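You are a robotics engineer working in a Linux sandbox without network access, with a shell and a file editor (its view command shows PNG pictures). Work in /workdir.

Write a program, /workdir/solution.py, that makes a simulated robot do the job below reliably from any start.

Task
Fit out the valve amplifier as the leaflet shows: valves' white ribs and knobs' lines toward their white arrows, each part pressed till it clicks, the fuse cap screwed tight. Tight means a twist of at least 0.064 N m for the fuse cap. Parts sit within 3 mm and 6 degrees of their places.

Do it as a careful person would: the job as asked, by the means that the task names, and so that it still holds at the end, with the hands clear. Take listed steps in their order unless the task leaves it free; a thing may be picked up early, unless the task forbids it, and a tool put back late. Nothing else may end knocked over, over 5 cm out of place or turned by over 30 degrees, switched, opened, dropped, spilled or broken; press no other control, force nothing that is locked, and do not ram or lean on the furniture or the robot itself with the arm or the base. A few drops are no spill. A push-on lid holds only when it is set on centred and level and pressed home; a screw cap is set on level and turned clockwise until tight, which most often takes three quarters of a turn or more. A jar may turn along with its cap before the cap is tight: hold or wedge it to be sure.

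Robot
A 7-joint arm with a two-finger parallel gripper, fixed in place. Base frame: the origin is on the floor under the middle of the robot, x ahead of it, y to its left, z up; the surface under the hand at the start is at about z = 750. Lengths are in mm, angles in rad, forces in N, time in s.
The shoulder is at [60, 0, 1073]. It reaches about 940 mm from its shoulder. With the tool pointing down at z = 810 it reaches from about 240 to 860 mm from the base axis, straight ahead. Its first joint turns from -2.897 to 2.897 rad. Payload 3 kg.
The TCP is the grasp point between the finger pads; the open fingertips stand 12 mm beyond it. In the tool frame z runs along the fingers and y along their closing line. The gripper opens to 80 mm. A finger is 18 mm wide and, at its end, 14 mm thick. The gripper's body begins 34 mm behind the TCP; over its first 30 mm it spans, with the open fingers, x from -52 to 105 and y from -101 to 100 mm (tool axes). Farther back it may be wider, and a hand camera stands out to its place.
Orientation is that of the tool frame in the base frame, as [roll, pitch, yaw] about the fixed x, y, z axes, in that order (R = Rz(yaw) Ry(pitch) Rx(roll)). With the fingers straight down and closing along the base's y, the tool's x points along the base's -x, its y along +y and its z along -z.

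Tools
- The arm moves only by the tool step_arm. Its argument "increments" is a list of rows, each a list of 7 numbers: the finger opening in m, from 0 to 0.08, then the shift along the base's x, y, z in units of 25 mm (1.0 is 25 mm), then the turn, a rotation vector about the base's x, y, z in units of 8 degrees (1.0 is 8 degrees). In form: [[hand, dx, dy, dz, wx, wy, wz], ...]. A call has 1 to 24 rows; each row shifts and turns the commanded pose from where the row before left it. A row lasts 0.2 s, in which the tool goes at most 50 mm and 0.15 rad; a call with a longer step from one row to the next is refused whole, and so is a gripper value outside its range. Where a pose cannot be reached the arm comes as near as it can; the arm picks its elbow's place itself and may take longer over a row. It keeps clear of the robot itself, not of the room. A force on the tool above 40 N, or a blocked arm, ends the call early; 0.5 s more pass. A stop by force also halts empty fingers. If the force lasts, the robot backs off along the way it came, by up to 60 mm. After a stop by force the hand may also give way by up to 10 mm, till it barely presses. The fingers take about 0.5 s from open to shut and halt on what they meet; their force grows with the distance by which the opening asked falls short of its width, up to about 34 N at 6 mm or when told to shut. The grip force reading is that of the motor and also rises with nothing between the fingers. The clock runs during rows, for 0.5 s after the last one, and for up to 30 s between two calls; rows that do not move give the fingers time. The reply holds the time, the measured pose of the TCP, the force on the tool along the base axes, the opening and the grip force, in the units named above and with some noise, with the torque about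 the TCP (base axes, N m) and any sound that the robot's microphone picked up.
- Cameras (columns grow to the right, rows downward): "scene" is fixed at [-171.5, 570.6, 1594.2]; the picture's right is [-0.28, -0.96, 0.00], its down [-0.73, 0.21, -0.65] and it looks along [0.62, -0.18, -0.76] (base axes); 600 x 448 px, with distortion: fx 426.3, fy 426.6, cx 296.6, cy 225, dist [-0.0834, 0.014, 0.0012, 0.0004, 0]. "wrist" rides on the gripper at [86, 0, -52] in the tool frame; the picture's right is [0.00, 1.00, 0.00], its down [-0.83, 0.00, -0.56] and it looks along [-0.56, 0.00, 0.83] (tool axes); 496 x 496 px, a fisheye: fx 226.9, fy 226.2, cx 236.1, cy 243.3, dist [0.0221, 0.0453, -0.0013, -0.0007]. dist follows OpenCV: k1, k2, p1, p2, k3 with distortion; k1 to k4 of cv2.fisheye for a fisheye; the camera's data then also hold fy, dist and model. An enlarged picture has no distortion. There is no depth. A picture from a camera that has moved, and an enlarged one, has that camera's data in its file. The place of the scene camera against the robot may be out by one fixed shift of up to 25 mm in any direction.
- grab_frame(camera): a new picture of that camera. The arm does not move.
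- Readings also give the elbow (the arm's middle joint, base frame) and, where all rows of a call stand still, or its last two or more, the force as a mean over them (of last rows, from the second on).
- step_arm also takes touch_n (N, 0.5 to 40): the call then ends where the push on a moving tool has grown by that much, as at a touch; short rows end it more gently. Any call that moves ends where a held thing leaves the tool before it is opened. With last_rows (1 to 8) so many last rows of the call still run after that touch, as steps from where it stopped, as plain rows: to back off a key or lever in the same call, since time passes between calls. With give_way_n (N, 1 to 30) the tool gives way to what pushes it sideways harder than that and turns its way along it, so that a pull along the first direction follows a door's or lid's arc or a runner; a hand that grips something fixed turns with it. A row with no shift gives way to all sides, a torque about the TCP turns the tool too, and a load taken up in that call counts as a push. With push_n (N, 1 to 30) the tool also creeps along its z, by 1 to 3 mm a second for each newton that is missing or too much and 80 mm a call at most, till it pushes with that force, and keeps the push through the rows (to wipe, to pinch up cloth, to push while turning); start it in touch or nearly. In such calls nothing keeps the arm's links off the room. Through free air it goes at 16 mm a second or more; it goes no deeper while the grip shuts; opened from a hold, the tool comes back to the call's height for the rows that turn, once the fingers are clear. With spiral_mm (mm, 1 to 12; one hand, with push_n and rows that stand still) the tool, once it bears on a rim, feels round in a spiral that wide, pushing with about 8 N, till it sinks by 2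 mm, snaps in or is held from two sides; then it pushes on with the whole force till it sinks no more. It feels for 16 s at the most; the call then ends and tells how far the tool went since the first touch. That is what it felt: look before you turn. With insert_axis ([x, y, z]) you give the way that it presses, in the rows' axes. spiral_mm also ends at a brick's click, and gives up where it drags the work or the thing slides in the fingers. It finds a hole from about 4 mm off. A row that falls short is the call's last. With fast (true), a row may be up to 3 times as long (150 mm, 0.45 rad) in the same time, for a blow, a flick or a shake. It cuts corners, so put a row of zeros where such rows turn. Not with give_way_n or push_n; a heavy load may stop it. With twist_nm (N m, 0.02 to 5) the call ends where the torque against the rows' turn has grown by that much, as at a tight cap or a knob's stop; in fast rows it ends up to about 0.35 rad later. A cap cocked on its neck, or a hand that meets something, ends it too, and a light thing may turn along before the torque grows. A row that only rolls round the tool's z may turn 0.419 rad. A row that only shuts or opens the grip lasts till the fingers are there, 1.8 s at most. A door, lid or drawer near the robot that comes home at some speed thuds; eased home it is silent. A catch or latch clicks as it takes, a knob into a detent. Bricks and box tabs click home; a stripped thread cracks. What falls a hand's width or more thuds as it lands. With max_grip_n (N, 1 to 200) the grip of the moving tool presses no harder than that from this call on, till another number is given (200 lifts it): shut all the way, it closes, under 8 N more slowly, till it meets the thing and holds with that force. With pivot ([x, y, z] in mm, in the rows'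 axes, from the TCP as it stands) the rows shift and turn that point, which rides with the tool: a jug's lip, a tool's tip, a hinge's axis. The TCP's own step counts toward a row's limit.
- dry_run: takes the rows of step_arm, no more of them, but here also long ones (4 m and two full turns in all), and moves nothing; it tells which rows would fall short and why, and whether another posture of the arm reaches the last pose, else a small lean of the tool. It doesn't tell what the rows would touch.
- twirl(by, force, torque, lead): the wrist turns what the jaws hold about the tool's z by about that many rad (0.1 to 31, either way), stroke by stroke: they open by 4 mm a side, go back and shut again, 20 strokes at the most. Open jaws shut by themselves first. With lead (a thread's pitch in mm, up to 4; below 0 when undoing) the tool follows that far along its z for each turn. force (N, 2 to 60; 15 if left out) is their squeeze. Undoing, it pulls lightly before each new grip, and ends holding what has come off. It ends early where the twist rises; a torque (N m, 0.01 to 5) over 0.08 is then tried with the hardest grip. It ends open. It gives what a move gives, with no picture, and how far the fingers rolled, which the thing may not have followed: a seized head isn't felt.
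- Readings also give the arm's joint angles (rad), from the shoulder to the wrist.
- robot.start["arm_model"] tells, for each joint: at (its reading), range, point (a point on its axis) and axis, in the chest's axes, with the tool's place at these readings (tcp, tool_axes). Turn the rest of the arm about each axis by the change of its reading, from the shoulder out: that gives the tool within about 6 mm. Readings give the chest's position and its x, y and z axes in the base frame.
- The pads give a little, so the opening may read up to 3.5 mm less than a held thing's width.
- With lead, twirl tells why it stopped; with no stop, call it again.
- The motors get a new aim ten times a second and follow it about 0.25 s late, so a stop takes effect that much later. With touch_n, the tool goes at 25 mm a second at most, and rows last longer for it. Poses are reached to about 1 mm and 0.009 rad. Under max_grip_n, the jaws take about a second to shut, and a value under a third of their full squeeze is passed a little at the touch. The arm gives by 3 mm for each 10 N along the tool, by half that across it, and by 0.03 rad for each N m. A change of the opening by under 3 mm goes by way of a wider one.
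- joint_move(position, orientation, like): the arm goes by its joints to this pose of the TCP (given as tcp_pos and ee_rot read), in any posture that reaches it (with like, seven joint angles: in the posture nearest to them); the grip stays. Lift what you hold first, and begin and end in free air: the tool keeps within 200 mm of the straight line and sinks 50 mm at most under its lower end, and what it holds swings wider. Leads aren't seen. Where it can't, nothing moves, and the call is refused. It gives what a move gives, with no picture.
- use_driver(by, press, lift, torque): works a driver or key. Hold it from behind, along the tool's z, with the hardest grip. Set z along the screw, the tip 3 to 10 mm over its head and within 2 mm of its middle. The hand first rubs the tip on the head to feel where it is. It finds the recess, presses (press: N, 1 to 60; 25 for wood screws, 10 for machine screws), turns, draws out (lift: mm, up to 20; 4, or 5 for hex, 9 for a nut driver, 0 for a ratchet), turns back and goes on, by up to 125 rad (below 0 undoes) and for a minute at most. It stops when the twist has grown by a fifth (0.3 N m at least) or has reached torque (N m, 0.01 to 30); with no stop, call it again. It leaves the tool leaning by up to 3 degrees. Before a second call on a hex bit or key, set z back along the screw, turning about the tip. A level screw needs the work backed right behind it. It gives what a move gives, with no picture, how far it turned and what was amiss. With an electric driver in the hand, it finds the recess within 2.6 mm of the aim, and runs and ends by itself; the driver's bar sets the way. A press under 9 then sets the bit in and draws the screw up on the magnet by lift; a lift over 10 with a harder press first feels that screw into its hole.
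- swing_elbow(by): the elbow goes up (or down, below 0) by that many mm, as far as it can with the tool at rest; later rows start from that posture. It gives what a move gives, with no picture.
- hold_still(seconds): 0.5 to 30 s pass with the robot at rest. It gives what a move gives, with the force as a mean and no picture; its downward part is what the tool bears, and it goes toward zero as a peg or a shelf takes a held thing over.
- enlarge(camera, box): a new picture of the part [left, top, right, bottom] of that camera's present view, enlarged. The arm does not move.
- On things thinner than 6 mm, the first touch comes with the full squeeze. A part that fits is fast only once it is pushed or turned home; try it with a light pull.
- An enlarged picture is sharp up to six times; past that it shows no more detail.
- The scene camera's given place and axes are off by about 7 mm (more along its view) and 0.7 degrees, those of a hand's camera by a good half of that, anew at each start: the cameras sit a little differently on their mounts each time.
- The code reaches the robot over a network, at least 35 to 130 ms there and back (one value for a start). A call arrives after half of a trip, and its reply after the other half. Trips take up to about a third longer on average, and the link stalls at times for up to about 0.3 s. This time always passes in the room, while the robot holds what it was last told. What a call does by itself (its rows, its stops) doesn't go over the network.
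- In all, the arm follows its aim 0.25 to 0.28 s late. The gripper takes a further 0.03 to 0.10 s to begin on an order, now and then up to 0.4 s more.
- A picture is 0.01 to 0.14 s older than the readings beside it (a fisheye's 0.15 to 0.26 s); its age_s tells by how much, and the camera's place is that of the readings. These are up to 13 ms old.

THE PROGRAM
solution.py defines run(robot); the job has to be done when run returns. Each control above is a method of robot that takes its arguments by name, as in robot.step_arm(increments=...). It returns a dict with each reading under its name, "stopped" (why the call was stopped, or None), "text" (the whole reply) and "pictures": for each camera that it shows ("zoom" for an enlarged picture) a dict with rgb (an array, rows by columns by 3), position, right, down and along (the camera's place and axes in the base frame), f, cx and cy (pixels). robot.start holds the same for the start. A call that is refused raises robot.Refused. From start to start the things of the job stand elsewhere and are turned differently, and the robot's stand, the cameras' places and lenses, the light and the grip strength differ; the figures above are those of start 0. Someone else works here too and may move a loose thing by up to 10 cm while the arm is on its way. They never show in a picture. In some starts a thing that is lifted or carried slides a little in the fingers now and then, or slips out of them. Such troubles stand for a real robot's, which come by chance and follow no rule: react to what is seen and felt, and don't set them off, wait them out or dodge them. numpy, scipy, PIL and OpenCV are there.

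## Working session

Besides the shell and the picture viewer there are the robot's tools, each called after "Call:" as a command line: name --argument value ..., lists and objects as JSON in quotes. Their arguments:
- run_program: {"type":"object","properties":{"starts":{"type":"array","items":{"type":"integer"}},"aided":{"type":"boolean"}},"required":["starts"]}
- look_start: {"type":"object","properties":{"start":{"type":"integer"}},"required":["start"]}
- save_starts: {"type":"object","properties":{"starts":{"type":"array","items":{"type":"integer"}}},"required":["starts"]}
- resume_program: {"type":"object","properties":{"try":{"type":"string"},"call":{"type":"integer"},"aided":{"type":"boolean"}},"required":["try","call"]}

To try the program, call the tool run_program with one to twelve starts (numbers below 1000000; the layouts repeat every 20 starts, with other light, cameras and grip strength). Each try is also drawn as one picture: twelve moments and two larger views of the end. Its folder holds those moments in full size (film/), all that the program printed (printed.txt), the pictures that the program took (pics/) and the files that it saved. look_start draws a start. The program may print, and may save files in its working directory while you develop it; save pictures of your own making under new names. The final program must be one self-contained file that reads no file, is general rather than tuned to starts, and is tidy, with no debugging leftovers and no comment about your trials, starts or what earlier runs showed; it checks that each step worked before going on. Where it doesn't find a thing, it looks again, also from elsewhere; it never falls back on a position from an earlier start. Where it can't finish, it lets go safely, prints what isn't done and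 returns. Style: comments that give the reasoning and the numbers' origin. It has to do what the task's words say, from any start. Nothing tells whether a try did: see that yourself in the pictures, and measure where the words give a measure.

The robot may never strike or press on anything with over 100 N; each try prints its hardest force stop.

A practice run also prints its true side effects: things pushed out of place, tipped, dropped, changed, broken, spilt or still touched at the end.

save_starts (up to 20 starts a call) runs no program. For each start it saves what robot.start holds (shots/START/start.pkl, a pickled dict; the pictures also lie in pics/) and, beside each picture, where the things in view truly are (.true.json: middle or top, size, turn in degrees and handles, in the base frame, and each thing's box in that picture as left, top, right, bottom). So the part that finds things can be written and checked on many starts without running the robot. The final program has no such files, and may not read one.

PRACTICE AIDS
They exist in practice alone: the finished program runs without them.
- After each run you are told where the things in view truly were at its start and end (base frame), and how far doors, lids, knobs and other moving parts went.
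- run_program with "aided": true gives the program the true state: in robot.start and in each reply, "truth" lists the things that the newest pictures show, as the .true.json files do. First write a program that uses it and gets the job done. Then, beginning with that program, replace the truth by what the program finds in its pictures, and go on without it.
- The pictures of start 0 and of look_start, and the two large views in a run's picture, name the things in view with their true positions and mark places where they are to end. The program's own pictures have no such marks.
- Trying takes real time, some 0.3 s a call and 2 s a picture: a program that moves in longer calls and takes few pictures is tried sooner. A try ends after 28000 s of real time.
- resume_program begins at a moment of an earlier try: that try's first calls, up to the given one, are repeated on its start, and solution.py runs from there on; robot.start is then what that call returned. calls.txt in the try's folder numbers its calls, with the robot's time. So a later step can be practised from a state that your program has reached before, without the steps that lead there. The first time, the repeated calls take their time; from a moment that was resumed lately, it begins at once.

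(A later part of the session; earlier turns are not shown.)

```bash
cd /workdir && cat xbase.py && cat solution.py | tail -80 && cat ba1.py && cat dev.py
```

```text
import numpy as np, cv2, pickle, time
from scipy.spatial.transform import Rotation as Rot
np.set_printoptions(precision=2,suppress=True,linewidth=200)
def rpy(r): return Rot.from_euler('xyz',r).as_matrix()
def down(a,tilt=0):
    return Rot.from_euler('z',a,degrees=True).as_matrix()@Rot.from_euler('y',-tilt,degrees=True).as_matrix()@np.diag([-1.,1,-1])
LOG=open('x.txt','w')
def log(*a): print(*a,file=LOG,flush=True)
class Arm:
    def __init__(s,robot,g=None):
        s.r=robot; s.last=robot.start; s.g=g if g is not None else 0.08; s.cp=s.p; s.cR=s.R
    @property
    def p(s): return np.array(s.last['tcp_pos'])
    @property
    def R(s): return rpy(s.last['ee_rot'])
    def note(s,tag):
        r=s.last; extra=[l for l in r['text'].split('\n') if l.split(':')[0] not in('t','tcp_pos','ee_rot','contact_force','mean force','wrist_torque','opening','gripper_force','joint angles','elbow','chest position','chest axes',"joints allow a turn about the tool's z of")]
        log(f"{r['t']:.1f}",tag,r['tcp_pos'],r['ee_rot'],'F',r.get('mean force',r['contact_force']),'T',r['wrist_torque'],'e',s.p-s.cp,'o',r['opening'],r['gripper_force'],extra or '')
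    def rows(s,rows,tag='',**kw):
        for k in range(0,len(rows),24):
            s.last=s.r.step_arm(increments=[[float(x) for x in r] for r in rows[k:k+24]],**kw)
            if s.last['stopped']: break
        s.tag=tag
        if tag=='grip': s.note(tag)
        return s.last
    def by(s,d,w=(0,0,0),g=None,step=45,still=1,tag='by',**kw):
        if g is not None: s.g=g
        d=np.array(d,float); w=np.array(w,float)
        n=max(1,int(np.ceil(max(np.linalg.norm(d)/step,np.linalg.norm(w)/0.14))))
        r=s.rows([[s.g,*(d/n/25),*(np.degrees(w)/n/8)]]*n+[[s.g,0,0,0,0,0,0]]*still,tag,**kw)
        if not r['stopped']: s.cp=s.cp+d; s.cR=Rot.from_rotvec(w).as_matrix()@s.cR
        elif 'measured one' in r['stopped']: s.cp=s.p; s.cR=s.R
        else: e=d/np.linalg.norm(d); s.cp=s.cp+e*((s.p-s.cp)@e)
        s.note(tag); return r
    def go(s,p,R=None,**kw):
        w=Rot.from_matrix(R@s.cR.T).as_rotvec() if R is not None else (0,0,0)
        return s.by(np.array(p)-s.cp,w,tag=f'go{np.array(p)}',**kw)
    def exact(s,p,R,**kw):
        s.go(p,R,**kw)
        for _ in range(4):
            if np.linalg.norm((s.p-p)[:2])<.35: break
            s.by((p-s.p)*.6,tag='trim')
    def grip(s,g,**kw):
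        s.g=g; return s.rows([[g,0,0,0,0,0,0]]*3,'grip',**kw)
    def zoom_tool(s,L,half):
        q=np.array([[0,1,0],[-.8267,0,-.5626],[-.5626,0,.8267]])@(np.array(L)-[86,0,-52]); th=np.arctan2(np.hypot(q[0],q[1]),q[2]); r=np.hypot(q[0],q[1])
        x=240+227*th*q[0]/r; y=245+227*th*q[1]/r; h=227*half/np.linalg.norm(q)
        return s.r.enlarge(camera='wrist',box=[int(max(0,x-h)),int(max(0,y-h)),int(min(495,x+h)),int(min(495,y+h))])['pictures']['zoom']
CY=-46.12; a=np.radians(CY); U=np.array([np.cos(a),np.sin(a),0]); V=np.array([-np.sin(a),np.cos(a),0]); Z=np.array([0,0,1.]); H=CY+90
def P(x,y,z): return np.array([612.36,397.68,0])+U*x+V*y+Z*z
import numpy as np, cv2, pickle, time
from scipy.spatial.transform import Rotation as Rot
np.set_printoptions(precision=2,suppress=True,linewidth=200)
def rpy(r): return Rot.from_euler('xyz',r).as_matrix()
def down(a,tilt=0):
    return Rot.from_euler('z',a,degrees=True).as_matrix()@Rot.from_euler('y',-tilt,degrees=True).as_matrix()@np.diag([-1.,1,-1])
LOG=open('x.txt','w')
def log(*a): print(*a,file=LOG,flush=True)
class Arm:
    def __init__(s,robot,g=None):
        s.r=robot; s.last=robot.start; s.g=g if g is not None else 0.08; s.cp=s.p; s.cR=s.R
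    @property
    def p(s): return np.array(s.last['tcp_pos'])
    @property
    def R(s): return rpy(s.last['ee_rot'])
    def note(s,tag):
        r=s.last; extra=[l for l in r['text'].split('\n') if l.split(':')[0] not in('t','tcp_pos','ee_rot','contact_force','mean force','wrist_torque','opening','gripper_force','joint angles','elbow','chest position','chest axes',"joints allow a turn about the tool's z of")]
        log(f"{r['t']:.1f}",tag,r['tcp_pos'],r['ee_rot'],'F',r.get('mean force',r['contact_force']),'T',r['wrist_torque'],'e',s.p-s.cp,'o',r['opening'],r['gripper_force'],extra or '')
    def rows(s,rows,tag='',**kw):
        for k in range(0,len(rows),24):
            s.last=s.r.step_arm(increments=[[float(x) for x in r] for r in rows[k:k+24]],**kw)
            if s.last['stopped']: break
        s.tag=tag
        if tag=='grip': s.note(tag)
        return s.last
    def by(s,d,w=(0,0,0),g=None,step=45,still=1,tag='by',**kw):
        if g is not None: s.g=g
        d=np.array(d,float); w=np.array(w,float)
        n=max(1,int(np.ceil(max(np.linalg.norm(d)/step,np.linalg.norm(w)/0.14))))
        r=s.rows([[s.g,*(d/n/25),*(np.degrees(w)/n/8)]]*n+[[s.g,0,0,0,0,0,0]]*still,tag,**kw)
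        if not r['stopped']: s.cp=s.cp+d; s.cR=Rot.from_rotvec(w).as_matrix()@s.cR
        elif 'measured one' in r['stopped']: s.cp=s.p; s.cR=s.R
        else: e=d/np.linalg.norm(d); s.cp=s.cp+e*((s.p-s.cp)@e)
        s.note(tag); return r
    def go(s,p,R=None,**kw):
        w=Rot.from_matrix(R@s.cR.T).as_rotvec() if R is not None else (0,0,0)
        return s.by(np.array(p)-s.cp,w,tag=f'go{np.array(p)}',**kw)
    def exact(s,p,R,**kw):
        s.go(p,R,**kw)
        for _ in range(4):
            if np.linalg.norm((s.p-p)[:2])<.35: break
            s.by((p-s.p)*.6,tag='trim')
    def grip(s,g,**kw):
        s.g=g; return s.rows([[g,0,0,0,0,0,0]]*3,'grip',**kw)
    def zoom_tool(s,L,half):
        q=np.array([[0,1,0],[-.8267,0,-.5626],[-.5626,0,.8267]])@(np.array(L)-[86,0,-52]); th=np.arctan2(np.hypot(q[0],q[1]),q[2]); r=np.hypot(q[0],q[1])
        x=240+227*th*q[0]/r; y=245+227*th*q[1]/r; h=227*half/np.linalg.norm(q)
        return s.r.enlarge(camera='wrist',box=[int(max(0,x-h)),int(max(0,y-h)),int(min(495,x+h)),int(min(495,y+h))])['pictures']['zoom']
CY=-46.12; a=np.radians(CY); U=np.array([np.cos(a),np.sin(a),0]); V=np.array([-np.sin(a),np.cos(a),0]); Z=np.array([0,0,1.]); H=CY+90
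def P(x,y,z): return np.array([612.36,397.68,0])+U*x+V*y+Z*z
def run(robot):
    A=Arm(robot,0.0); t0=time.time()
    S=P(-136,-61,0); tot=0
    z=841.7
    A.cp=A.p+[1,0,0]
    for s in range(7):
        A.by([0,0,0],w=[0,0,-np.radians(75 if s<4 else 1)],push_n=4,twist_nm=0.1,still=2) ; tot+=75 if s<4 else 1
        if s>=4:
            for k in range(8):
                A.by([0,0,0],w=[0,0,-np.radians(10)],still=2); tot+=10
                tz=[robot.hold_still(seconds=.5)['wrist_torque'][2] for _ in range(5)]
                robot.enlarge(camera='wrist',box=[200,250,280,330]); r=robot.hold_still(seconds=.5)
                log('tot',tot,'tz',round(np.mean(tz),3),[(t['centre'],t['yaw']) for t in r['truth'] if t['name']=='fuse cap'])
        A.grip(0.034); A.go(S+Z*z,down(H+90)); A.cp[2]=A.p[2]; A.exact(S+Z*z,down(H+90)); A.grip(0,max_grip_n=15)
    log(time.time()-t0)
from dev import *
import pickle, sys
from scipy.spatial.transform import Rotation as Rot
from scipy.optimize import least_squares
from scipy import ndimage as ndi
np.set_printoptions(precision=3,suppress=True,linewidth=200)
def proj(p,P,he=None):
    C=p['position']; R=np.array([p['right'],p['down'],p['along']])
    q=(P-C)@R.T
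    if he is not None: q=Rot.from_rotvec(he[3:6]).apply(q-he[:3])
    f=p['f']*(1+(he[6] if he is not None and len(he)>6 else 0))
    return np.stack([p['cx']+f*q[...,0]/q[...,2],p['cy']+f*q[...,1]/q[...,2]],-1)
def world(L,c):
    a=c[3]; R=np.array([[np.cos(a),-np.sin(a),0],[np.sin(a),np.cos(a),0],[0,0,1]])
    return L@R.T+c[:3]
def rect(p,c,x0,x1,y0,y1,z,s,he=None):
    X,Y=np.meshgrid(np.arange(x0,x1,s),np.arange(y0,y1,s)); L=np.stack([X,Y,np.full_like(X,z)],-1)
    uv=proj(p,world(L.reshape(-1,3),c),he).reshape(*X.shape,2).astype(np.float32)
    return cv2.remap(p['rgb'],uv[...,0],uv[...,1],cv2.INTER_CUBIC)
def run(path,c0):
    log=pickle.load(open(path,'rb')); pics=[z for r,z in log[0::2]]
    SX=[-128,-66,-4,60,124]; z0=60.; obs=[]
    c=np.array(c0,float); he=np.zeros(6); S=np.array([[x,-3.] for x in SX]); rad=9.
    ang=np.radians(22.5+45*np.arange(8)); D=np.stack([np.cos(ang),np.sin(ang)],1)
    for it in range(3):
        obs=[]
        for i,p in enumerate(pics):
            for k in range(5):
                s=.2; W=30 if it==0 else 18
                im=rect(p,c,S[k,0]-W,S[k,0]+W,S[k,1]-W,S[k,1]+W,z0,s,he).astype(np.float32).mean(2)
                X,Y=np.meshgrid(np.arange(-13,13.01,s),np.arange(-13,13.01,s)); t=np.ones_like(X)
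                for d in D: t[np.hypot(X-rad*d[0],Y-rad*d[1])<1.6]=0
                t[np.hypot(X,Y)<4]=.4
                t=ndi.gaussian_filter(t,2).astype(np.float32); m=(np.hypot(X,Y)<13).astype(np.float32)
                r=np.nan_to_num(cv2.matchTemplate(im,t,cv2.TM_CCOEFF_NORMED,mask=m),posinf=0,neginf=0); _,sc,_,l=cv2.minMaxLoc(r)
                if sc<.55: continue
                ctr=S[k]-W+13+np.array(l)*s
                X,Y=np.meshgrid(np.arange(im.shape[1])*s+S[k,0]-W,np.arange(im.shape[0])*s+S[k,1]-W)
                for j,d in enumerate(D):
                    q=ctr+rad*d
                    for _ in range(4):
                        rr=np.hypot(X-q[0],Y-q[1]); bg=np.percentile(im[rr<3.2],85); w=np.clip(bg-im-.25*(bg-im[rr<3.2].min()),0,None)*(rr<2.9)
                        q=np.array([(w*X).sum(),(w*Y).sum()])/w.sum()
                    uv=proj(p,world(np.array([[q[0],q[1],z0]]),c),he)[0]
                    if (uv>4).all() and (uv<491).all(): obs.append((i,k,j,*uv))
        O=np.array(obs); I=O[:,0].astype(int); K=O[:,1].astype(int); J=O[:,2].astype(int)
        def res(x):
            he=np.r_[x[:6],x[18]*FREEF]; cc=x[6:10]; sx=np.r_[x[10:12],SX[2],x[12:14]]; zz=np.r_[x[15:17],0,x[17],x[19]]*FREEZ
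            L=np.stack([sx[K]+x[14]*D[J,0],-3+x[14]*D[J,1],z0+zz[K]],1); Pw=world(L,cc); out=np.zeros((len(O),2))
            for i,p in enumerate(pics):
                m=I==i; out[m]=proj(p,Pw[m],he)-O[m,3:]
            return out.ravel()
        x0=np.r_[he[:6],c,S[[0,1,3,4],0],rad,0,0,0,0,0]
        sol=least_squares(res,x0,loss='soft_l1',f_scale=.3,x_scale='jac'); x=sol.x
        he=np.r_[x[:6],x[18]*FREEF]; c=x[6:10]; S[[0,1,3,4],0]=x[10:14]; rad=x[14]
        r=res(x).reshape(-1,2)
    print(len(O),'rms',r.std(0),'he',he[:3],np.degrees(he[3:6]),'df',he[6],'c',c[:3],np.degrees(c[3]),'S',S[:,0],'rad',rad,'z',x[[15,16,17,19]])
    print([r[I==i].mean(0) for i in range(len(pics))])
    return pics,he,c
FREEF=0;FREEZ=1
if __name__=='__main__':
  for FREEF in (0,1):
    run('runs/005_start1/log.pkl',[612,398,750,np.radians(-46)])
    run('runs/005_start4/log.pkl',[571,372,750,np.radians(-45)])
import json, numpy as np, cv2
def load(path):
    path=path.replace('.png','').replace('.json','')
    d=json.load(open(path+'.json'))
    for k in('position','right','down','along'): d[k]=np.array(d[k],float)
    d['rgb']=cv2.imread(path+'.png')[:,:,::-1].copy()
    return d
def ray(p,x,y):
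    d=p['right']*(x-p['cx'])/p['f']+p['down']*(y-p['cy'])/p['f']+p['along']; return d/np.linalg.norm(d)
def onz(p,x,y,z):
    d=ray(p,x,y); return p['position']+d*(z-p['position'][2])/d[2]
```

```bash
cd /workdir && cat sh.sh; ls runs; cut -c1-260 runs/012_start1/x.txt | grep -v "^tot" | head -70
```

```text
#!/bin/bash
sed 's/the force on the tool changed by as much.*got/TOUCH/; s/\[-\?3.1[0-9]*, [-0-9.]*, \([-0-9.]*\)\]/\1/; s/T \[[^]]*\]//; s/go\[[^]]*\]/go/; s/  */ /g; s/, /,/g' $1 | cut -c1-200
002_start1
003_start1
004_start1
005_start1
005_start4
006_start1
007_start6
008_start1
009_start1
010_start1
011_start1
012_start1
148.5 by [473.9, 453.6, 841.5] [3.14, 0.004, -2.117] F [-1.59, -1.01, 4.78] T [0.04, 0.04, -0.05] e [-0.2  0.2 -0.3] o 21.9 13.6 
149.9 grip [472.9, 453.5, 840.1] [3.14, 0.005, -2.12] F [-0.08, 0.05, 0.46] T [0.02, 0.01, -0.04] e [-1.2  0.1 -1.7] o 33.9 0.0 
152.8 go[474.12 453.43 841.7 ] [473.2, 453.5, 839.6] [-3.14, -0.002, -0.798] F [-0.3, -0.7, 0.5] T [0.0, 0.01, 0.0] e [-0.92  0.07 -2.1 ] o 33.9 0.1 
153.8 go[474.12 453.43 841.7 ] [473.2, 453.5, 842.2] [-3.138, -0.002, -0.799] F [0.2, 0.6, 0.5] T [-0.02, 0.01, -0.04] e [-0.92  0.07  0.5 ] o 33.9 0.1 
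154.8 trim [474.1, 453.4, 842.0] [-3.14, -0.002, -0.799] F [0.3, 0.0, 0.1] T [0.0, 0.01, -0.02] e [-0.58  0.02  0.6 ] o 33.9 0.1 
156.8 grip [473.7, 452.8, 842.2] [-3.14, -0.002, -0.799] F [-0.84, -1.7, 0.57] T [0.04, -0.01, 0.02] e [-0.98 -0.58  0.8 ] o 22.5 12.6 
159.8 by [473.6, 452.9, 841.9] [-3.138, -0.005, -2.11] F [-3.96, -3.19, 4.23] T [-0.01, 0.01, -0.04] e [-1.08 -0.48  0.5 ] o 22.5 11.9 
161.5 grip [473.6, 452.9, 841.9] [-3.138, -0.005, -2.11] F [0.07, -0.16, 0.02] T [0.02, 0.04, 0.02] e [-1.08 -0.48  0.5 ] o 34.6 0.1 
164.3 go[474.12 453.43 841.7 ] [473.0, 454.1, 839.7] [-3.14, 0.0, -0.798] F [-0.2, -0.6, 0.7] T [-0.02, 0.04, 0.02] e [-1.12  0.67 -2.  ] o 34.6 0.0 
165.4 go[474.12 453.43 841.7 ] [472.9, 454.0, 842.1] [-3.14, 0.0, -0.799] F [0.6, 0.7, -0.1] T [-0.02, 0.02, 0.01] e [-1.22  0.57  0.4 ] o 34.6 0.0 
166.4 trim [472.8, 454.1, 842.0] [-3.14, 0.0, -0.799] F [0.2, 0.1, -0.6] T [0.03, 0.0, -0.02] e [-2.06  1.02  0.54] o 34.6 0.2 
167.4 trim [474.2, 453.1, 841.1] [-3.14, 0.0, -0.799] F [1.0, 0.7, -1.4] T [0.02, -0.04, 0.0] e [-1.45  0.42 -0.18] o 34.6 0.1 
169.7 grip [474.0, 452.8, 841.8] [-3.141, 0.0, -0.799] F [-1.91, -1.75, 0.57] T [0.01, -0.05, -0.04] e [-1.65  0.12  0.52] o 22.2 11.7 
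172.7 by [473.2, 452.6, 841.5] [-3.142, -0.003, -2.112] F [-3.52, -4.38, 4.65] T [-0.02, 0.02, -0.02] e [-2.45 -0.08  0.22] o 22.2 12.9 
174.5 grip [473.1, 452.6, 841.5] [-3.142, -0.003, -2.112] F [-0.2, 0.05, -0.03] T [-0.03, 0.0, 0.01] e [-2.55 -0.08  0.22] o 34.3 0.0 
177.4 go[474.12 453.43 841.7 ] [472.3, 453.5, 839.6] [-3.138, -0.002, -0.801] F [-0.7, -0.4, 0.3] T [0.01, 0.0, 0.01] e [-1.82  0.07 -2.1 ] o 34.3 0.1 
178.4 go[474.12 453.43 841.7 ] [472.5, 453.5, 842.8] [-3.138, -0.002, -0.801] F [-0.3, 0.4, 0.4] T [0.0, 0.02, -0.01] e [-1.62  0.07  1.1 ] o 34.3 0.0 
179.4 trim [473.6, 454.4, 841.4] [-3.138, -0.002, -0.801] F [0.8, -0.2, 0.5] T [0.0, 0.01, 0.0] e [-1.5   1.02  0.36] o 34.3 0.1 
180.6 trim [474.9, 454.2, 841.7] [-3.138, -0.002, -0.801] F [0.7, -0.4, 0.5] T [-0.05, 0.02, -0.02] e [-0.51  1.4   0.48] o 34.3 0.0 
181.6 trim [473.5, 453.3, 841.4] [-3.138, -0.002, -0.801] F [0.4, 0.1, -0.9] T [-0.04, -0.04, -0.02] e [-1.44  0.97  0.18] o 34.3 0.1 
182.6 trim [473.5, 453.3, 841.3] [-3.138, -0.002, -0.801] F [0.1, 0.2, -0.3] T [-0.02, 0.03, 0.02] e [-1.82  0.89 -0.1 ] o 34.3 0.1 
184.6 grip [473.6, 452.9, 841.2] [-3.14, -0.002, -0.803] F [-0.72, -1.24, 0.21] T [0.03, 0.01, -0.01] e [-1.72  0.49 -0.2 ] o 22.2 12.7 
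187.6 by [473.4, 452.9, 840.9] [-3.139, -0.004, -2.108] F [-4.01, -5.11, 4.44] T [0.03, 0.01, -0.03] e [-1.92  0.49 -0.5 ] o 22.2 12.7 
189.5 grip [473.3, 452.9, 840.9] [-3.139, -0.004, -2.108] F [0.12, 0.13, -0.07] T [0.0, 0.02, -0.01] e [-2.02  0.49 -0.5 ] o 33.9 0.0 
192.3 go[474.12 453.43 841.7 ] [473.4, 454.3, 839.4] [3.14, 0.0, -0.803] F [0.6, 1.0, -0.1] T [0.01, 0.0, 0.0] e [-0.72  0.87 -2.3 ] o 33.9 0.0 
193.4 go[474.12 453.43 841.7 ] [473.5, 454.5, 841.5] [3.14, 0.0, -0.804] F [-0.4, 1.1, 0.2] T [-0.02, -0.01, -0.04] e [-0.62  1.07 -0.2 ] o 33.9 0.0 
194.4 trim [474.3, 454.4, 842.6] [3.14, 0.002, -0.804] F [0.6, 0.5, 0.7] T [0.02, 0.0, 0.02] e [-0.2   1.62  0.78] o 33.9 0.1 
195.4 trim [473.5, 453.0, 841.6] [3.14, 0.0, -0.804] F [-0.4, 0.6, -0.1] T [-0.02, 0.01, 0.0] e [-0.89  0.8   0.32] o 33.9 0.0 
196.5 trim [473.5, 453.0, 841.5] [3.14, 0.0, -0.804] F [1.1, -0.6, -0.6] T [0.04, -0.01, -0.01] e [-1.26  0.55  0.16] o 33.9 0.0 
197.5 trim [473.8, 454.2, 841.6] [3.14, 0.0, -0.804] F [0.7, 0.1, -0.1] T [-0.05, 0.03, 0.0] e [-1.34  1.49  0.14] o 33.9 0.1 
199.6 grip [473.2, 453.6, 841.6] [3.141, -0.005, -0.805] F [-1.49, -0.34, 0.4] T [-0.08, 0.1, 0.01] e [-1.94  0.89  0.14] o 22.7 12.3 
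200.8 by [473.3, 453.6, 841.5] [-3.14, 0.0, -0.817] F [-4.16, -3.07, 4.45] T [-0.06, 0.08, 0.01] e [-1.84  0.89  0.04] o 22.7 12.4 
202.3 by [473.4, 453.6, 841.5] [3.142, 0.0, -0.993] F [-3.87, -2.03, 2.22] T [-0.02, 0.04, 0.04] e [-1.74  0.89  0.04] o 22.7 12.3 
210.5 by [473.5, 453.7, 841.4] [3.14, 0.0, -1.162] F [-5.07, -4.0, 2.55] T [0.0, -0.05, 0.0] e [-1.64  0.99 -0.06] o 22.7 13.0 
218.8 by [473.5, 453.8, 841.4] [3.138, -0.001, -1.34] F [-3.23, -0.98, 2.34] T [-0.04, 0.06, -0.02] e [-1.64  1.09 -0.06] o 22.7 12.1 
227.2 by [473.7, 453.8, 841.3] [3.141, -0.002, -1.52] F [-3.6, -0.96, 2.54] T [-0.04, 0.04, 0.01] e [-1.44  1.09 -0.16] o 22.7 12.1 
235.5 by [473.9, 453.8, 841.4] [-3.142, -0.002, -1.695] F [-3.49, -0.62, 2.46] T [-0.01, 0.02, 0.01] e [-1.24  1.09 -0.06] o 22.7 12.0 
243.7 by [474.0, 453.8, 841.3] [-3.14, -0.002, -1.868] F [-0.8, 0.12, 2.82] T [-0.03, -0.04, -0.05] e [-1.14  1.09 -0.16] o 22.7 12.4 
252.1 by [474.1, 453.8, 841.3] [-3.14, -0.001, -2.038] F [-0.79, 0.12, 2.49] T [-0.02, 0.03, -0.04] e [-1.04  1.09 -0.16] o 22.7 12.0 
260.6 by [474.2, 453.7, 841.3] [-3.142, -0.002, -2.217] F [-2.77, -0.18, 1.64] T [0.06, 0.03, -0.03] e [-0.94  0.99 -0.16] o 22.7 12.2 
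268.9 grip [474.2, 453.7, 841.2] [-3.142, -0.002, -2.217] F [-0.57, 0.07, 0.03] T [0.01, 0.0, 0.01] e [-0.94  0.99 -0.26] o 34.5 0.0 
271.9 go[474.12 453.43 841.7 ] [473.1, 455.0, 840.5] [-3.138, -0.002, -0.803] F [0.5, -0.2, 0.2] T [-0.01, -0.01, -0.01] e [-1.02  1.57 -1.2 ] o 34.5 0.1 
272.9 go[474.12 453.43 841.7 ] [473.0, 454.7, 841.4] [-3.138, -0.002, -0.803] F [-0.5, 0.9, 0.5] T [0.0, -0.01, 0.0] e [-1.12  1.27 -0.3 ] o 34.5 0.1 
273.9 trim [473.8, 453.7, 842.4] [-3.138, -0.002, -0.803] F [-0.5, -0.2, 0.7] T [-0.03, -0.01, 0.0] e [-1.    1.04  0.52] o 34.5 0.0 
275.0 trim [473.9, 453.7, 842.3] [-3.138, -0.002, -0.803] F [0.2, 0.9, 1.4] T [0.02, 0.02, 0.01] e [-1.09  1.2   0.84] o 34.5 0.1 
276.0 trim [473.9, 453.7, 841.3] [-3.138, -0.002, -0.803] F [1.0, 0.4, 0.2] T [-0.03, 0.0, -0.04] e [-1.22  1.37  0.2 ] o 34.5 0.0 
277.0 trim [473.9, 453.7, 841.3] [-3.138, -0.002, -0.803] F [-1.0, 0.0, -0.9] T [0.01, 0.03, -0.02] e [-1.36  1.53 -0.04] o 34.5 0.1 
279.0 grip [473.5, 453.3, 841.3] [-3.14, -0.002, -0.803] F [-0.15, -0.34, 0.21] T [0.01, 0.02, -0.01] e [-1.76  1.13 -0.04] o 22.6 12.0 
280.2 by [473.5, 453.4, 841.3] [-3.14, -0.002, -0.819] F [-1.27, -1.37, 4.3] T [-0.02, 0.03, -0.03] e [-1.76  1.23 -0.04] o 22.6 12.4 
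281.7 by [473.5, 453.4, 841.3] [-3.14, -0.002, -0.993] F [-2.16, -2.01, 5.96] T [-0.04, 0.01, -0.01] e [-1.76  1.23 -0.04] o 22.6 12.1 
289.9 by [473.6, 453.4, 841.2] [-3.138, -0.002, -1.166] F [-1.36, -1.46, 4.09] T [-0.07, 0.05, 0.0] e [-1.66  1.23 -0.14] o 22.6 11.9 
298.3 by [473.6, 453.4, 841.2] [-3.138, 0.0, -1.344] F [-1.03, -1.56, 4.19] T [-0.03, 0.05, 0.02] e [-1.66  1.23 -0.14] o 22.6 12.5 
306.5 by [473.7, 453.4, 841.1] [-3.138, 0.0, -1.515] F [-1.18, -0.74, 4.34] T [-0.06, 0.01, 0.02] e [-1.56  1.23 -0.24] o 22.6 12.0 
314.8 by [473.7, 453.4, 841.1] [-3.138, 0.0, -1.691] F [-0.8, -0.82, 3.95] T [-0.04, 0.05, 0.0] e [-1.56  1.23 -0.24] o 22.6 11.9 
323.2 by [473.7, 453.4, 841.1] [-3.138, 0.002, -1.863] F [0.76, -1.2, 3.14] T [-0.01, 0.04, -0.01] e [-1.56  1.23 -0.24] o 22.6 11.3 
331.4 by [473.7, 453.4, 841.0] [-3.134, 0.002, -2.044] F [1.17, -0.92, 3.24] T [-0.07, 0.06, 0.04] e [-1.56  1.23 -0.34] o 22.6 11.7 
339.7 by [473.8, 453.4, 841.0] [-3.138, 0.003, -2.215] F [1.53, -1.22, 3.86] T [-0.04, 0.02, -0.05] e [-1.46  1.23 -0.34] o 22.6 11.9 
348.7 grip [473.8, 453.4, 840.9] [-3.14, 0.004, -2.213] F [0.39, 0.02, -0.17] T [0.0, 0.01, 0.01] e [-1.46  1.23 -0.44] o 34.0 0.0 
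351.7 go[474.12 453.43 841.7 ] [472.2, 455.4, 839.2] [-3.138, -0.002, -0.801] F [-0.4, -1.3, 0.3] T [0.03, 0.01, 0.01] e [-1.92  1.97 -2.5 ] o 34.0 0.1 
352.8 go[474.12 453.43 841.7 ] [472.0, 455.5, 841.2] [-3.138, -0.002, -0.803] F [0.9, -0.4, 0.2] T [-0.02, -0.03, 0.0] e [-2.12  2.07 -0.5 ] o 34.0 0.0 
353.8 trim [474.1, 454.1, 841.2] [-3.138, -0.002, -0.803] F [0.3, 0.4, -0.1] T [-0.03, 0.01, 0.01] e [-1.3   1.92 -0.8 ] o 34.0 0.0 
354.8 trim [473.9, 453.1, 842.4] [-3.138, -0.002, -0.803] F [-0.1, -0.2, -0.2] T [0.01, -0.05, -0.01] e [-1.51  1.32  0.1 ] o 34.0 0.1 
355.9 trim [474.0, 454.1, 841.2] [-3.138, -0.002, -0.803] F [0.0, 0.4, 1.0] T [-0.03, 0.01, 0.04] e [-1.54  2.13 -0.68] o 34.0 0.1 
356.9 trim [473.7, 453.2, 842.2] [-3.138, -0.002, -0.803] F [0.2, -0.8, -0.3] T [0.03, 0.0, 0.0] e [-1.92  1.63  0.02] o 34.0 0.0 
358.9 grip [473.5, 453.0, 842.1] [-3.14, -0.002, -0.805] F [-0.04, -0.19, -0.07] T [0.01, 0.03, 0.01] e [-2.12  1.43 -0.08] o 22.1 12.4 
360.1 by [473.5, 453.0, 842.1] [-3.14, -0.002, -0.82] F [-1.68, -1.22, 5.32] T [-0.02, 0.03, 0.02] e [-2.12  1.43 -0.08] o 22.1 12.7 
361.6 by [473.5, 453.0, 842.1] [-3.14, -0.002, -0.995] F [-1.53, -1.57, 4.1] T [-0.03, 0.03, 0.01] e [-2.12  1.43 -0.08] o 22.1 12.2 
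369.9 by [473.5, 453.0, 842.0] [-3.14, -0.002, -1.169] F [-1.25, -1.49, 4.14] T [-0.02, 0.05, 0.01] e [-2.12  1.43 -0.18] o 22.1 13.3 
378.4 by [473.4, 453.0, 842.0] [-3.14, -0.001, -1.345] F [-1.31, -1.31, 4.42] T [-0.04, 0.06, -0.01] e [-2.22  1.43 -0.18] o 22.1 12.4 
386.8 by [473.4, 453.0, 841.9] [-3.142, -0.001, -1.517] F [-3.43, -1.77, 4.92] T [-0.03, 0.02, -0.03] e [-2.22  1.43 -0.28] o 22.1 13.2 
```

```bash
cd /workdir && for r in 008 009 010 011; do echo == $r; ls runs/${r}_start1 | tr '\n' ' '; echo; grep -n -i "torque grew\|twist\|crack" runs/${r}_start1/x.txt | cut -c1-300 | head; done; cat runs/012_start1/calls.txt | head -70 | cut -c1-200
```

```text
== 008
calls.txt film film.png pics printed.txt solution.py x.txt 
== 009
calls.txt film film.png pics printed.txt solution.py x.txt 
== 010
calls.txt film film.png pics printed.txt solution.py x.txt 
63:213.9 by [473.6, 454.2, 829.0] [3.14, -0.003, -1.728] F [0.2, -0.2, -0.1] T [0.02, -0.09, 0.07] o 21.5 13.5 ['stopped in row 2: the torque grew by the amount asked; the commanded pose is now the measured one']
== 011
calls.txt film film.png pics printed.txt solution.py x.txt 
1 3.8 s step_arm
2 5.4 s step_arm
3 6.4 s step_arm
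4 7.5 s step_arm
5 8.5 s step_arm
6 9.5 s step_arm
7 11.0 s step_arm
8 12.0 s step_arm
9 13.0 s step_arm
10 14.1 s step_arm
11 15.1 s step_arm
12 16.1 s step_arm
13 18.6 s step_arm
14 18.7 s enlarge
15 20.3 s step_arm
16 20.4 s enlarge
17 21.6 s step_arm
18 23.2 s step_arm
19 24.3 s step_arm
20 25.3 s step_arm
21 26.3 s step_arm
22 27.4 s step_arm
23 28.4 s step_arm
24 28.5 s enlarge
25 29.9 s step_arm
26 31.4 s step_arm
27 32.8 s step_arm
28 34.2 s step_arm
29 35.7 s step_arm
30 37.1 s step_arm
31 38.5 s step_arm
32 39.6 s step_arm
33 39.8 s enlarge
34 41.2 s step_arm
35 41.4 s enlarge
36 42.4 s step_arm
37 43.8 s step_arm
38 46.0 s step_arm
39 47.2 s step_arm
40 48.5 s step_arm
41 49.7 s step_arm
42 50.9 s step_arm
43 52.2 s step_arm
44 52.3 s enlarge
45 53.4 s step_arm
46 53.5 s enlarge
47 55.4 s step_arm
48 56.9 s step_arm
49 58.1 s step_arm
50 60.2 s step_arm
51 60.3 s enlarge
52 62.0 s step_arm
53 62.1 s enlarge
54 63.3 s step_arm
55 65.3 s step_arm
56 66.5 s step_arm
57 67.5 s step_arm
58 68.5 s step_arm
59 69.6 s step_arm
60 70.6 s step_arm
61 70.7 s enlarge
62 73.8 s step_arm
63 75.0 s step_arm
64 76.2 s step_arm
65 77.5 s step_arm
66 78.7 s step_arm
67 79.9 s step_arm
68 81.1 s step_arm
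69 82.3 s step_arm
70 83.6 s step_arm
```

```bash
cd /workdir && ./sh.sh runs/010_start1/x.txt | tail -42; echo; tail -40 runs/010_start1/solution.py; echo ======; ./sh.sh runs/011_start1/x.txt | tail -40; tail -40 runs/011_start1/solution.py
```

```text
159.6 by [473.5,453.1,838.7] -1.244 F [-4.51,-1.65,4.47] o 22.7 12.3 
[]
161.5 by [473.6,453.2,838.6] -1.679 F [-3.5,-1.02,4.57] o 22.7 12.3 
[]
163.3 by [473.7,453.2,838.5] -2.116 F [-4.24,-1.13,4.63] o 22.7 12.0 
[]
165.3 grip [473.7,453.2,838.6] -2.117 F [-0.25,-0.16,-0.21] o 33.7 0.1 
168.2 go [474.5,454.2,836.2] -0.801 F [-1.1,-0.4,0.6] o 33.7 0.0 
170.4 grip [473.4,453.4,836.0] -0.801 F [-2.24,-2.32,0.92] o 22.7 12.4 
172.2 by [473.5,453.4,835.9] -1.238 F [-4.95,-4.49,4.75] o 22.7 12.4 
[]
174.1 by [473.5,453.4,835.8] -1.674 F [-4.68,-3.61,4.81] o 22.7 12.6 
[]
175.9 by [473.5,453.5,835.6] -2.112 F [-4.35,-3.75,4.59] o 22.5 12.1 
[]
177.9 grip [473.5,453.4,835.6] -2.112 F [0.15,0.01,0.03] o 34.2 0.0 
180.7 go [476.1,453.9,833.5] -0.804 F [1.0,0.4,-0.1] o 34.2 0.1 
183.2 grip [474.1,452.7,833.7] -0.805 F [-4.02,-2.64,0.9] o 21.3 13.0 
185.0 by [473.9,452.6,833.6] -1.241 F [-7.7,-7.52,5.49] o 21.3 12.8 
[]
186.8 by [473.6,452.7,833.4] -1.678 F [-7.3,-6.15,4.73] o 21.3 12.7 
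[]
188.6 by [473.4,452.8,833.3] -2.11 F [-9.56,-6.72,5.35] o 21.3 12.8 
[]
190.6 grip [473.3,452.8,833.3] -2.11 F [0.19,-0.16,-0.11] o 34.3 0.0 
193.4 go [477.3,454.9,832.4] -0.81 F [-0.1,0.7,-0.4] o 34.3 0.0 
195.7 grip [473.8,453.0,832.2] -0.806 F [-6.76,-5.4,1.69] o 22.2 12.4 
197.5 by [473.2,454.6,832.1] -1.241 F [-11.52,-5.19,4.7] o 21.1 12.1 
[]
199.3 by [473.8,454.8,831.9] -1.683 F [-8.87,-3.38,5.54] o 21.1 12.7 
[]
201.1 by [474.4,454.8,831.8] -2.112 F [-6.12,-2.06,4.29] o 21.1 12.8 
[]
203.1 grip [474.4,454.8,831.8] -2.114 F [0.11,0.0,-0.28] o 34.0 0.1 
205.9 go [476.9,453.9,829.6] -0.806 F [0.5,-0.3,0.5] o 34.0 0.1 
208.4 grip [474.3,452.3,829.8] -0.805 F [-5.04,-3.96,1.62] o 22.4 12.3 
210.7 by [473.5,453.1,829.8] -1.241 F [-8.48,-4.31,4.56] o 21.5 13.0 
[]
212.9 by [473.5,454.2,829.2] -1.681 F [-8.69,-2.54,5.53] o 21.1 12.7 
[]
213.9 by [473.6,454.2,829.0] -1.728 F [0.2,-0.2,-0.1] o 21.5 13.5 ['stopped in row 2: the torque grew by the amount asked; the commanded pose is now the measured one']
[]

            if s.last['stopped']: break
        s.note(tag); return s.last
    def by(s,d,w=(0,0,0),g=None,step=45,still=1,tag='by',**kw):
        if g is not None: s.g=g
        d=np.array(d,float); w=np.array(w,float)
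        n=max(1,int(np.ceil(max(np.linalg.norm(d)/step,np.linalg.norm(w)/0.14))))
        return s.rows([[s.g,*(d/n/25),*(np.degrees(w)/n/8)]]*n+[[s.g,0,0,0,0,0,0]]*still,tag,**kw)
    def go(s,p,R=None,**kw):
        w=Rot.from_matrix(R@s.R.T).as_rotvec() if R is not None else (0,0,0)
        return s.by(np.array(p)-s.p,w,tag=f'go{np.array(p)}',**kw)
    def exact(s,p,R,**kw):
        s.go(p,R,**kw)
        for _ in range(4):
            if np.linalg.norm((s.p-p)[:2])<.2 and Rot.from_matrix(R@s.R.T).magnitude()<.003: break
            s.go(p,R)
    def grip(s,g,**kw):
        s.g=g; return s.rows([[g,0,0,0,0,0,0]]*3,'grip',**kw)
    def zoom_tool(s,L,half):
        q=np.array([[0,1,0],[-.8267,0,-.5626],[-.5626,0,.8267]])@(np.array(L)-[86,0,-52]); th=np.arctan2(np.hypot(q[0],q[1]),q[2]); r=np.hypot(q[0],q[1])
        x=240+227*th*q[0]/r; y=245+227*th*q[1]/r; h=227*half/np.linalg.norm(q)
        return s.r.enlarge(camera='wrist',box=[int(max(0,x-h)),int(max(0,y-h)),int(min(495,x+h)),int(min(495,y+h))])['pictures']['zoom']
CY=-46.12; a=np.radians(CY); U=np.array([np.cos(a),np.sin(a),0]); V=np.array([-np.sin(a),np.cos(a),0]); Z=np.array([0,0,1.]); H=CY+90
def P(x,y,z): return np.array([612.36,397.68,0])+U*x+V*y+Z*z
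def run(robot):
    A=Arm(robot,0.04)
    C=np.array([295.47,460.4,0])
    A.go(C+Z*880,down(H),g=0.04); A.go(C+Z*797,down(H)); A.go(C+Z*775,down(H),step=10)
    A.grip(0,max_grip_n=15); A.zoom_tool([0,0,5],30)
    A.by([0,0,25],step=8)
    A.by([0,0,80]); A.go(P(-136,-61,885),down(H+90))
    A.exact(P(-136,-61,860),down(H+90)); A.zoom_tool([0,0,15],30)
    A.by([0,0,-25],step=2,touch_n=3,still=2); A.zoom_tool([0,0,15],30)
    for s in range(6):
        for k in range(3):
            r=A.by([0,0,0],w=[0,0,-np.radians(25)],push_n=5,twist_nm=0.1,still=2)
            log([ (t['centre'],t['yaw'],t['tilt']) for t in r.get('truth',[]) if t['name']=='fuse cap'])
            if r['stopped']: break
        A.zoom_tool([0,0,15],30)
        if r['stopped']: break
        A.grip(0.034); A.go(P(-136,-61,A.p[2]),down(H+90)); A.grip(0,max_grip_n=15)
======
94.2 go [696.9,302.0,961.6] -2.379 F [0.5,0.3,-0.1] e [-1.27 -1.3 1.6 ] o 39.5 26.0 
95.2 trim [698.8,303.0,960.2] -2.379 F [0.7,-0.2,-0.4] e [-0.13 -1.07 1.16] o 39.5 25.7 
96.2 trim [699.0,303.6,959.9] -2.379 F [0.0,-0.2,0.0] e [ 0.45 -0.65 0.98] o 39.5 25.3 
97.2 trim [698.2,302.7,959.9] -2.379 F [0.0,-0.4,-1.4] e [ 0.15 -1.37 0.92] o 39.5 26.0 
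98.3 trim [698.9,303.7,959.4] -2.379 F [-1.0,-0.3,-0.1] e [ 0.87 -0.72 0.37] o 39.5 25.6 
103.4 by [698.9,305.0,883.3] -2.379 F [-0.4,0.2,0.4] e [0.87 0.58 0. ] o 39.5 25.6 ["stopped in row 22: TOUCH"]
104.8 by [698.1,303.9,881.4] -2.379 F [0.76,-0.31,-0.07] e [ 0.07 -0.52 0.1 ] o 39.5 25.8 
106.2 by [698.4,303.9,878.7] -2.379 F [0.61,-0.26,0.0] e [ 0.37 -0.52 -0.6 ] o 39.5 25.6 
107.7 by [698.7,304.1,877.9] -2.379 F [0.24,-0.22,0.33] e [ 0.67 -0.32 0.6 ] o 39.5 26.0 
109.1 by [698.6,303.4,876.8] -2.379 F [-0.67,-2.16,2.32] e [ 0.57 -1.02 1.5 ] o 39.5 25.7 ['heard: snap']
110.6 grip [698.5,304.2,874.7] -2.379 F [-0.45,-0.48,0.5] e [ 0.47 -0.22 -0.6 ] o 50.4 0.1 
112.1 go [700.3,301.7,990.2] -2.379 F [0.7,-0.5,0.4] e [ 2.1 -0.95 0.2 ] o 50.4 0.1 
114.9 go [814.1,167.9,991.0] -1.595 F [-0.4,-0.2,-0.4] e [-0.35 0. 1. ] o 46.5 0.1 
117.1 go [815.9,168.9,886.2] -1.595 F [-0.6,-0.1,0.1] e [1.45 1. 0.2 ] o 46.5 0.2 
118.1 trim [814.7,167.6,885.9] -1.595 F [0.0,-0.2,-0.2] e [1.12 0.3 0.02] o 46.5 0.2 
119.1 trim [814.7,167.1,885.3] -1.595 F [-0.3,-0.2,-0.5] e [ 1.27 -0.38 -0.64] o 46.5 0.0 
120.1 trim [813.7,167.5,886.7] -1.595 F [-0.1,-0.9,0.6] e [ 0.42 -0.46 0.34] o 46.5 0.0 
121.2 trim [813.6,167.4,885.1] -1.595 F [0.6,-0.7,0.0] e [-0.13 -0.8 -0.84] o 46.5 0.1 
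123.4 by [813.8,168.6,850.5] -1.595 F [0.5,0.3,-0.8] e [ 0.07 0.4 -0.44] o 46.5 0.0 
125.4 grip [813.8,168.6,850.6] -1.595 F [0.07,-0.14,0.06] e [ 0.07 0.4 -0.34] o 27.0 21.5 
127.0 by [814.6,167.7,874.8] -1.595 F [-0.3,-0.8,0.5] e [ 0.87 -0.5 -1.14] o 26.5 26.0 
128.4 go [814.5,165.2,988.6] -1.595 F [-0.4,-0.9,-0.2] e [ 0.05 -2.7 -1.4 ] o 26.5 26.2 
130.8 go [610.0,395.4,989.3] -2.368 F [0.5,-0.3,-0.5] e [ 0.52 0.49 -0.7 ] o 26.5 26.0 
132.0 go [610.2,395.2,924.1] -2.377 F [0.7,1.2,-1.6] e [ 0.69 -0.66 -0.9 ] o 26.5 26.4 
133.0 trim [610.4,395.4,925.1] -2.378 F [-0.3,0.4,-0.5] e [ 1.31 -0.86 -0.44] o 26.5 25.8 
134.1 trim [609.2,395.3,924.7] -2.378 F [-0.3,-0.1,-1.1] e [ 0.64 -1.24 -0.78] o 26.5 25.9 
135.1 trim [609.3,395.3,924.6] -2.378 F [0.1,-0.9,-0.1] e [ 0.56 -1.57 -1.06] o 26.5 25.7 
136.2 trim [609.2,395.3,925.5] -2.378 F [0.2,-0.4,-1.0] e [ 0.33 -1.91 -0.4 ] o 26.5 25.2 
138.6 by [609.6,396.3,900.9] -2.378 F [1.0,0.3,0.5] e [ 0.73 -0.91 0. ] o 26.5 26.0 ["stopped in row 8: TOUCH"]
140.0 by [609.8,396.4,900.9] -2.378 F [-0.67,-1.1,4.17] e [ 0.93 -0.81 2. ] o 26.5 25.8 
141.4 by [609.9,396.4,900.8] -2.377 F [-1.26,-1.61,7.81] e [ 1.03 -0.81 3.9 ] o 26.5 26.0 
142.9 by [609.8,396.4,900.8] -2.378 F [-0.81,-1.84,10.78] e [ 0.93 -0.81 5.9 ] o 26.5 25.5 
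144.3 by [609.9,396.6,900.8] -2.377 F [-2.59,-2.69,12.83] e [ 1.03 -0.61 7.9 ] o 26.5 25.7 
145.8 by [609.9,396.7,900.8] -2.378 F [-2.18,-3.12,16.04] e [ 1.03 -0.51 9.9 ] o 26.4 25.2 
147.2 by [610.2,397.0,900.8] -2.379 F [-3.58,-4.28,21.29] e [ 1.33 -0.21 11.9 ] o 26.4 25.9 
148.6 by [610.0,396.8,900.8] -2.379 F [-2.0,-3.18,23.66] e [ 1.13 -0.41 13.9 ] o 26.4 25.0 
150.1 by [610.6,396.7,900.9] -2.379 F [-4.22,-4.08,27.64] e [ 1.73 -0.51 16. ] o 26.4 25.7 
151.6 by [610.7,396.6,900.9] -2.377 F [-5.3,-3.19,30.85] e [ 1.83 -0.61 18. ] o 26.4 25.4 
154.1 grip [610.9,396.5,901.1] -2.377 F [-0.19,0.03,0.06] e [ 2.03 -0.71 18.2 ] o 45.4 0.0 
155.5 go [609.0,393.9,989.1] -2.377 F [-0.3,0.2,0.1] e [-0.48 -1.01 -0.9 ] o 45.4 0.1 
        elif 'measured one' in r['stopped']: s.cp=s.p; s.cR=s.R
        else: e=d/np.linalg.norm(d); s.cp=s.cp+e*((s.p-s.cp)@e)
        s.note(tag); return r
    def go(s,p,R=None,**kw):
        w=Rot.from_matrix(R@s.cR.T).as_rotvec() if R is not None else (0,0,0)
        return s.by(np.array(p)-s.cp,w,tag=f'go{np.array(p)}',**kw)
    def exact(s,p,R,**kw):
        s.go(p,R,**kw)
        for _ in range(4):
            if np.linalg.norm((s.p-p)[:2])<.35: break
            s.by((p-s.p)*.6,tag='trim')
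    def grip(s,g,**kw):
        s.g=g; return s.rows([[g,0,0,0,0,0,0]]*3,'grip',**kw)
    def zoom_tool(s,L,half):
        q=np.array([[0,1,0],[-.8267,0,-.5626],[-.5626,0,.8267]])@(np.array(L)-[86,0,-52]); th=np.arctan2(np.hypot(q[0],q[1]),q[2]); r=np.hypot(q[0],q[1])
        x=240+227*th*q[0]/r; y=245+227*th*q[1]/r; h=227*half/np.linalg.norm(q)
        return s.r.enlarge(camera='wrist',box=[int(max(0,x-h)),int(max(0,y-h)),int(min(495,x+h)),int(min(495,y+h))])['pictures']['zoom']
CY=-46.12; a=np.radians(CY); U=np.array([np.cos(a),np.sin(a),0]); V=np.array([-np.sin(a),np.cos(a),0]); Z=np.array([0,0,1.]); H=CY+90
def P(x,y,z): return np.array([612.36,397.68,0])+U*x+V*y+Z*z
def press(A,n=16,step=2,lim=28):
    for k in range(n):
        r=A.by([0,0,-step],still=2,step=1)
        if r['stopped'] or r['mean force'][2]>lim or 'snap' in r['text']: break
def job(A,X,zg,g,hp,hq,S,zs,tilt=0,top=960):
    X=np.array([*X,0])
    A.go(X+Z*top,down(hp,tilt),g=g); A.exact(X+Z*(zg+35),down(hp,tilt)); A.by([0,0,-35],step=10,touch_n=5)
    A.grip(0,max_grip_n=25); off=A.R.T@(X+Z*A.p[2]-A.p); dz=A.p[2]-zg
    A.by([0,0,25],step=8); A.go(X+Z*top); A.zoom_tool([0,0,25],45)
    R=down(hq,tilt)
    A.go(P(*S,top),R); A.exact(P(*S,zs)-R@off,R); A.zoom_tool([0,0,35],50)
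    A.by([0,0,-90],step=4,touch_n=3,still=2); press(A); A.zoom_tool([0,0,25],45)
    A.grip(g); A.go(P(*S,top))
def run(robot):
    A=Arm(robot)
    log(robot.dry_run(increments=[[.08,1,0,0,0,0,0]])['text'])
    TY=-26.3+90
    job(A,[700.2,81.9],822,.046,TY,H,(-34,54),875)
    job(A,[786.0,110.6],818,.040,TY-45,TY-45-46.1+56.3,(128,-4),890)
    job(A,[728.75,139.1],843,.050,TY-45,H,(128,-4),960,top=990)
    job(A,[814.45,167.9],851,.046,TY+25,TY+25-46.1+1.3+0,(0,-4),925,top=990)
```

View /workdir/runs/012_start1/film.png

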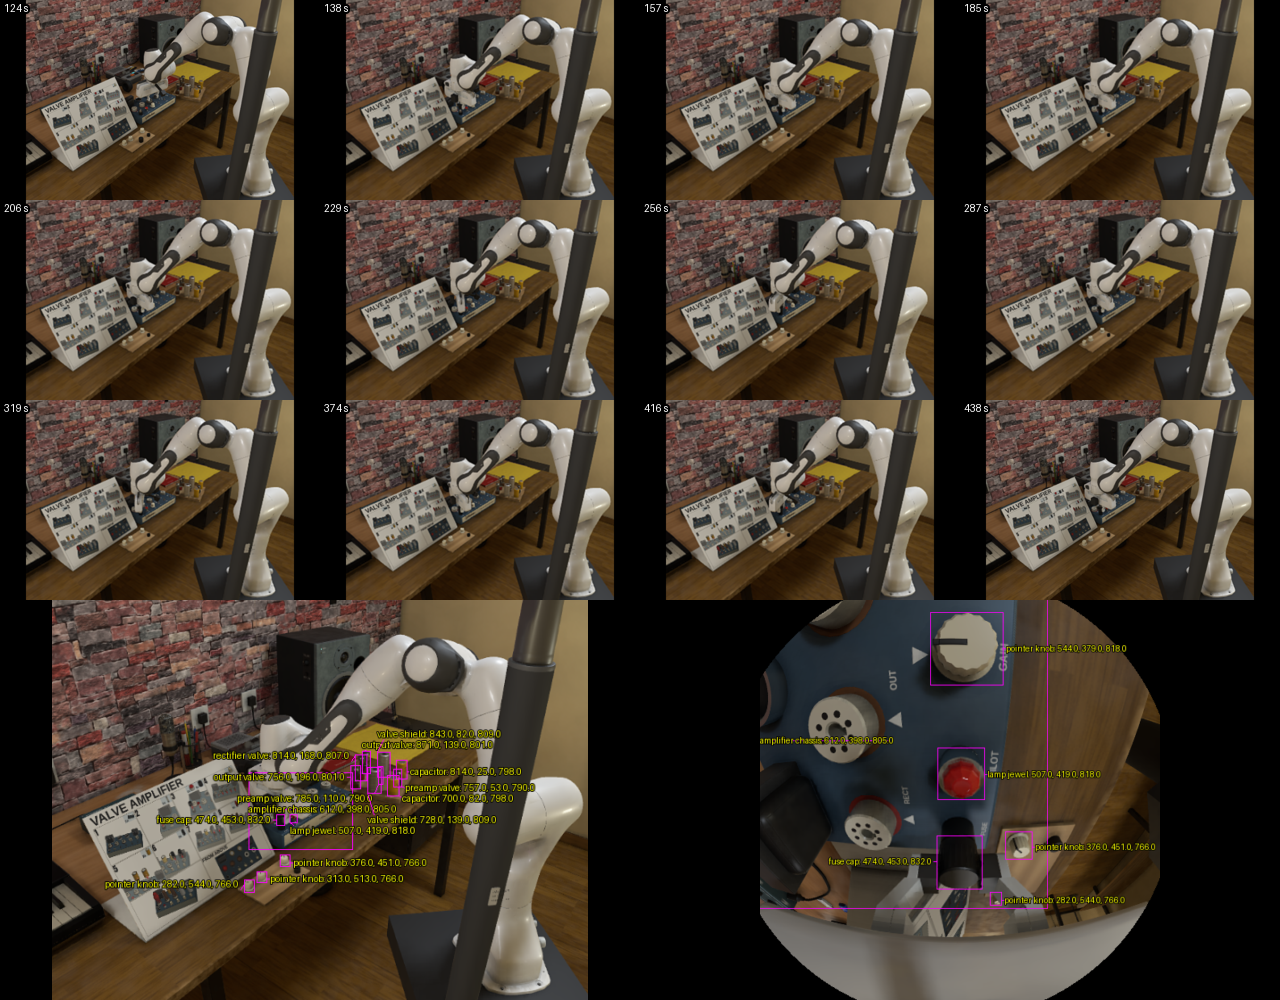

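```bash
cd /workdir && ls runs/012_start1/film runs/012_start1/pics | head -60; cat runs/012_start1/printed.txt | tail; ls start0 start0/pics; cat shots/0/pics/000_scene.true.json | head -c 1500
```

```text
runs/012_start1/film:
00_124s.png
01_138s.png
02_157s.png
03_185s.png
04_206s.png
05_229s.png
06_256s.png
07_287s.png
08_319s.png
09_374s.png
10_416s.png
11_438s.png

runs/012_start1/pics:
150_zoom.json
150_zoom.png
196_zoom.json
196_zoom.png
204_zoom.json
204_zoom.png
213_zoom.json
213_zoom.png
222_zoom.json
222_zoom.png
230_zoom.json
230_zoom.png
239_zoom.json
239_zoom.png
248_zoom.json
248_zoom.png
256_zoom.json
256_zoom.png
275_zoom.json
275_zoom.png
283_zoom.json
283_zoom.png
292_zoom.json
292_zoom.png
300_zoom.json
300_zoom.png
309_zoom.json
309_zoom.png
317_zoom.json
317_zoom.png
326_zoom.json
326_zoom.png
334_zoom.json
334_zoom.png
352_zoom.json
352_zoom.png
361_zoom.json
361_zoom.png
369_zoom.json
369_zoom.png
377_zoom.json
377_zoom.png
386_zoom.json
386_zoom.png
394_zoom.json
start0:
pics

start0/pics:
000_scene.json
000_scene.png
000_wrist.json
000_wrist.png
{"time_s": 0.0, "things": [{"name": "amplifier chassis", "centre": [601.0, 415.0, 805.0], "size": [320.0, 170.0, 110.0], "yaw": -45.0, "tilt": 0, "foot_top_z": [750.0, 860.0], "box": [223, 131, 332, 250]}, {"name": "fuse", "centre": [313.0, 465.0, 772.0], "size": [6.0, 6.0, 32.0], "yaw": -43.0, "tilt": 0, "foot_top_z": [756.0, 788.0]}, {"name": "rectifier valve", "centre": [793.0, 176.0, 807.0], "size": [38.0, 38.0, 102.0], "yaw": -6.0, "tilt": 0, "foot_top_z": [756.0, 858.0], "box": [331, 108, 344, 136]}, {"name": "output valve", "centre": [738.0, 209.0, 801.0], "size": [30.0, 31.0, 90.0], "yaw": -51.0, "tilt": 0, "foot_top_z": [756.0, 846.0], "box": [327, 123, 338, 149]}, {"name": "output valve", "centre":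 [847.0, 142.0, 801.0], "size": [30.0, 31.0, 90.0], "yaw": 4.0, "tilt": 0, "foot_top_z": [756.0, 846.0], "box": [339, 111, 346, 123]}, {"name": "preamp valve", "centre": [759.0, 121.0, 790.0], "size": [30.0, 31.0, 69.0], "yaw": -61.0, "tilt": 0, "foot_top_z": [756.0, 825.0]}, {"name": "preamp valve", "centre": [726.0, 67.0, 790.0], "size": [30.0, 31.0, 69.0], "yaw": -16.0, "tilt": 0, "foot_top_z": [756.0, 825.0], "box": [374, 123, 385, 138]}, {"name": "valve shield", "centre": [705.0, 155.0, 809.0], "size": [39.0, 39.0, 78.0], "yaw": -31.0, "tilt": 0, "foot_top_z": [770.0, 848.0], "box": [346, 124, 363, 154]}, {"name": "capacitor", "centre": [671.0, 101.0, 798.0], "size": [34.0, 34.0, 57.0], "yaw": -31.0, "tilt": 0, "foot_top_z": [770.0, 827.0], "box": [370, 134, 384, 157]
```

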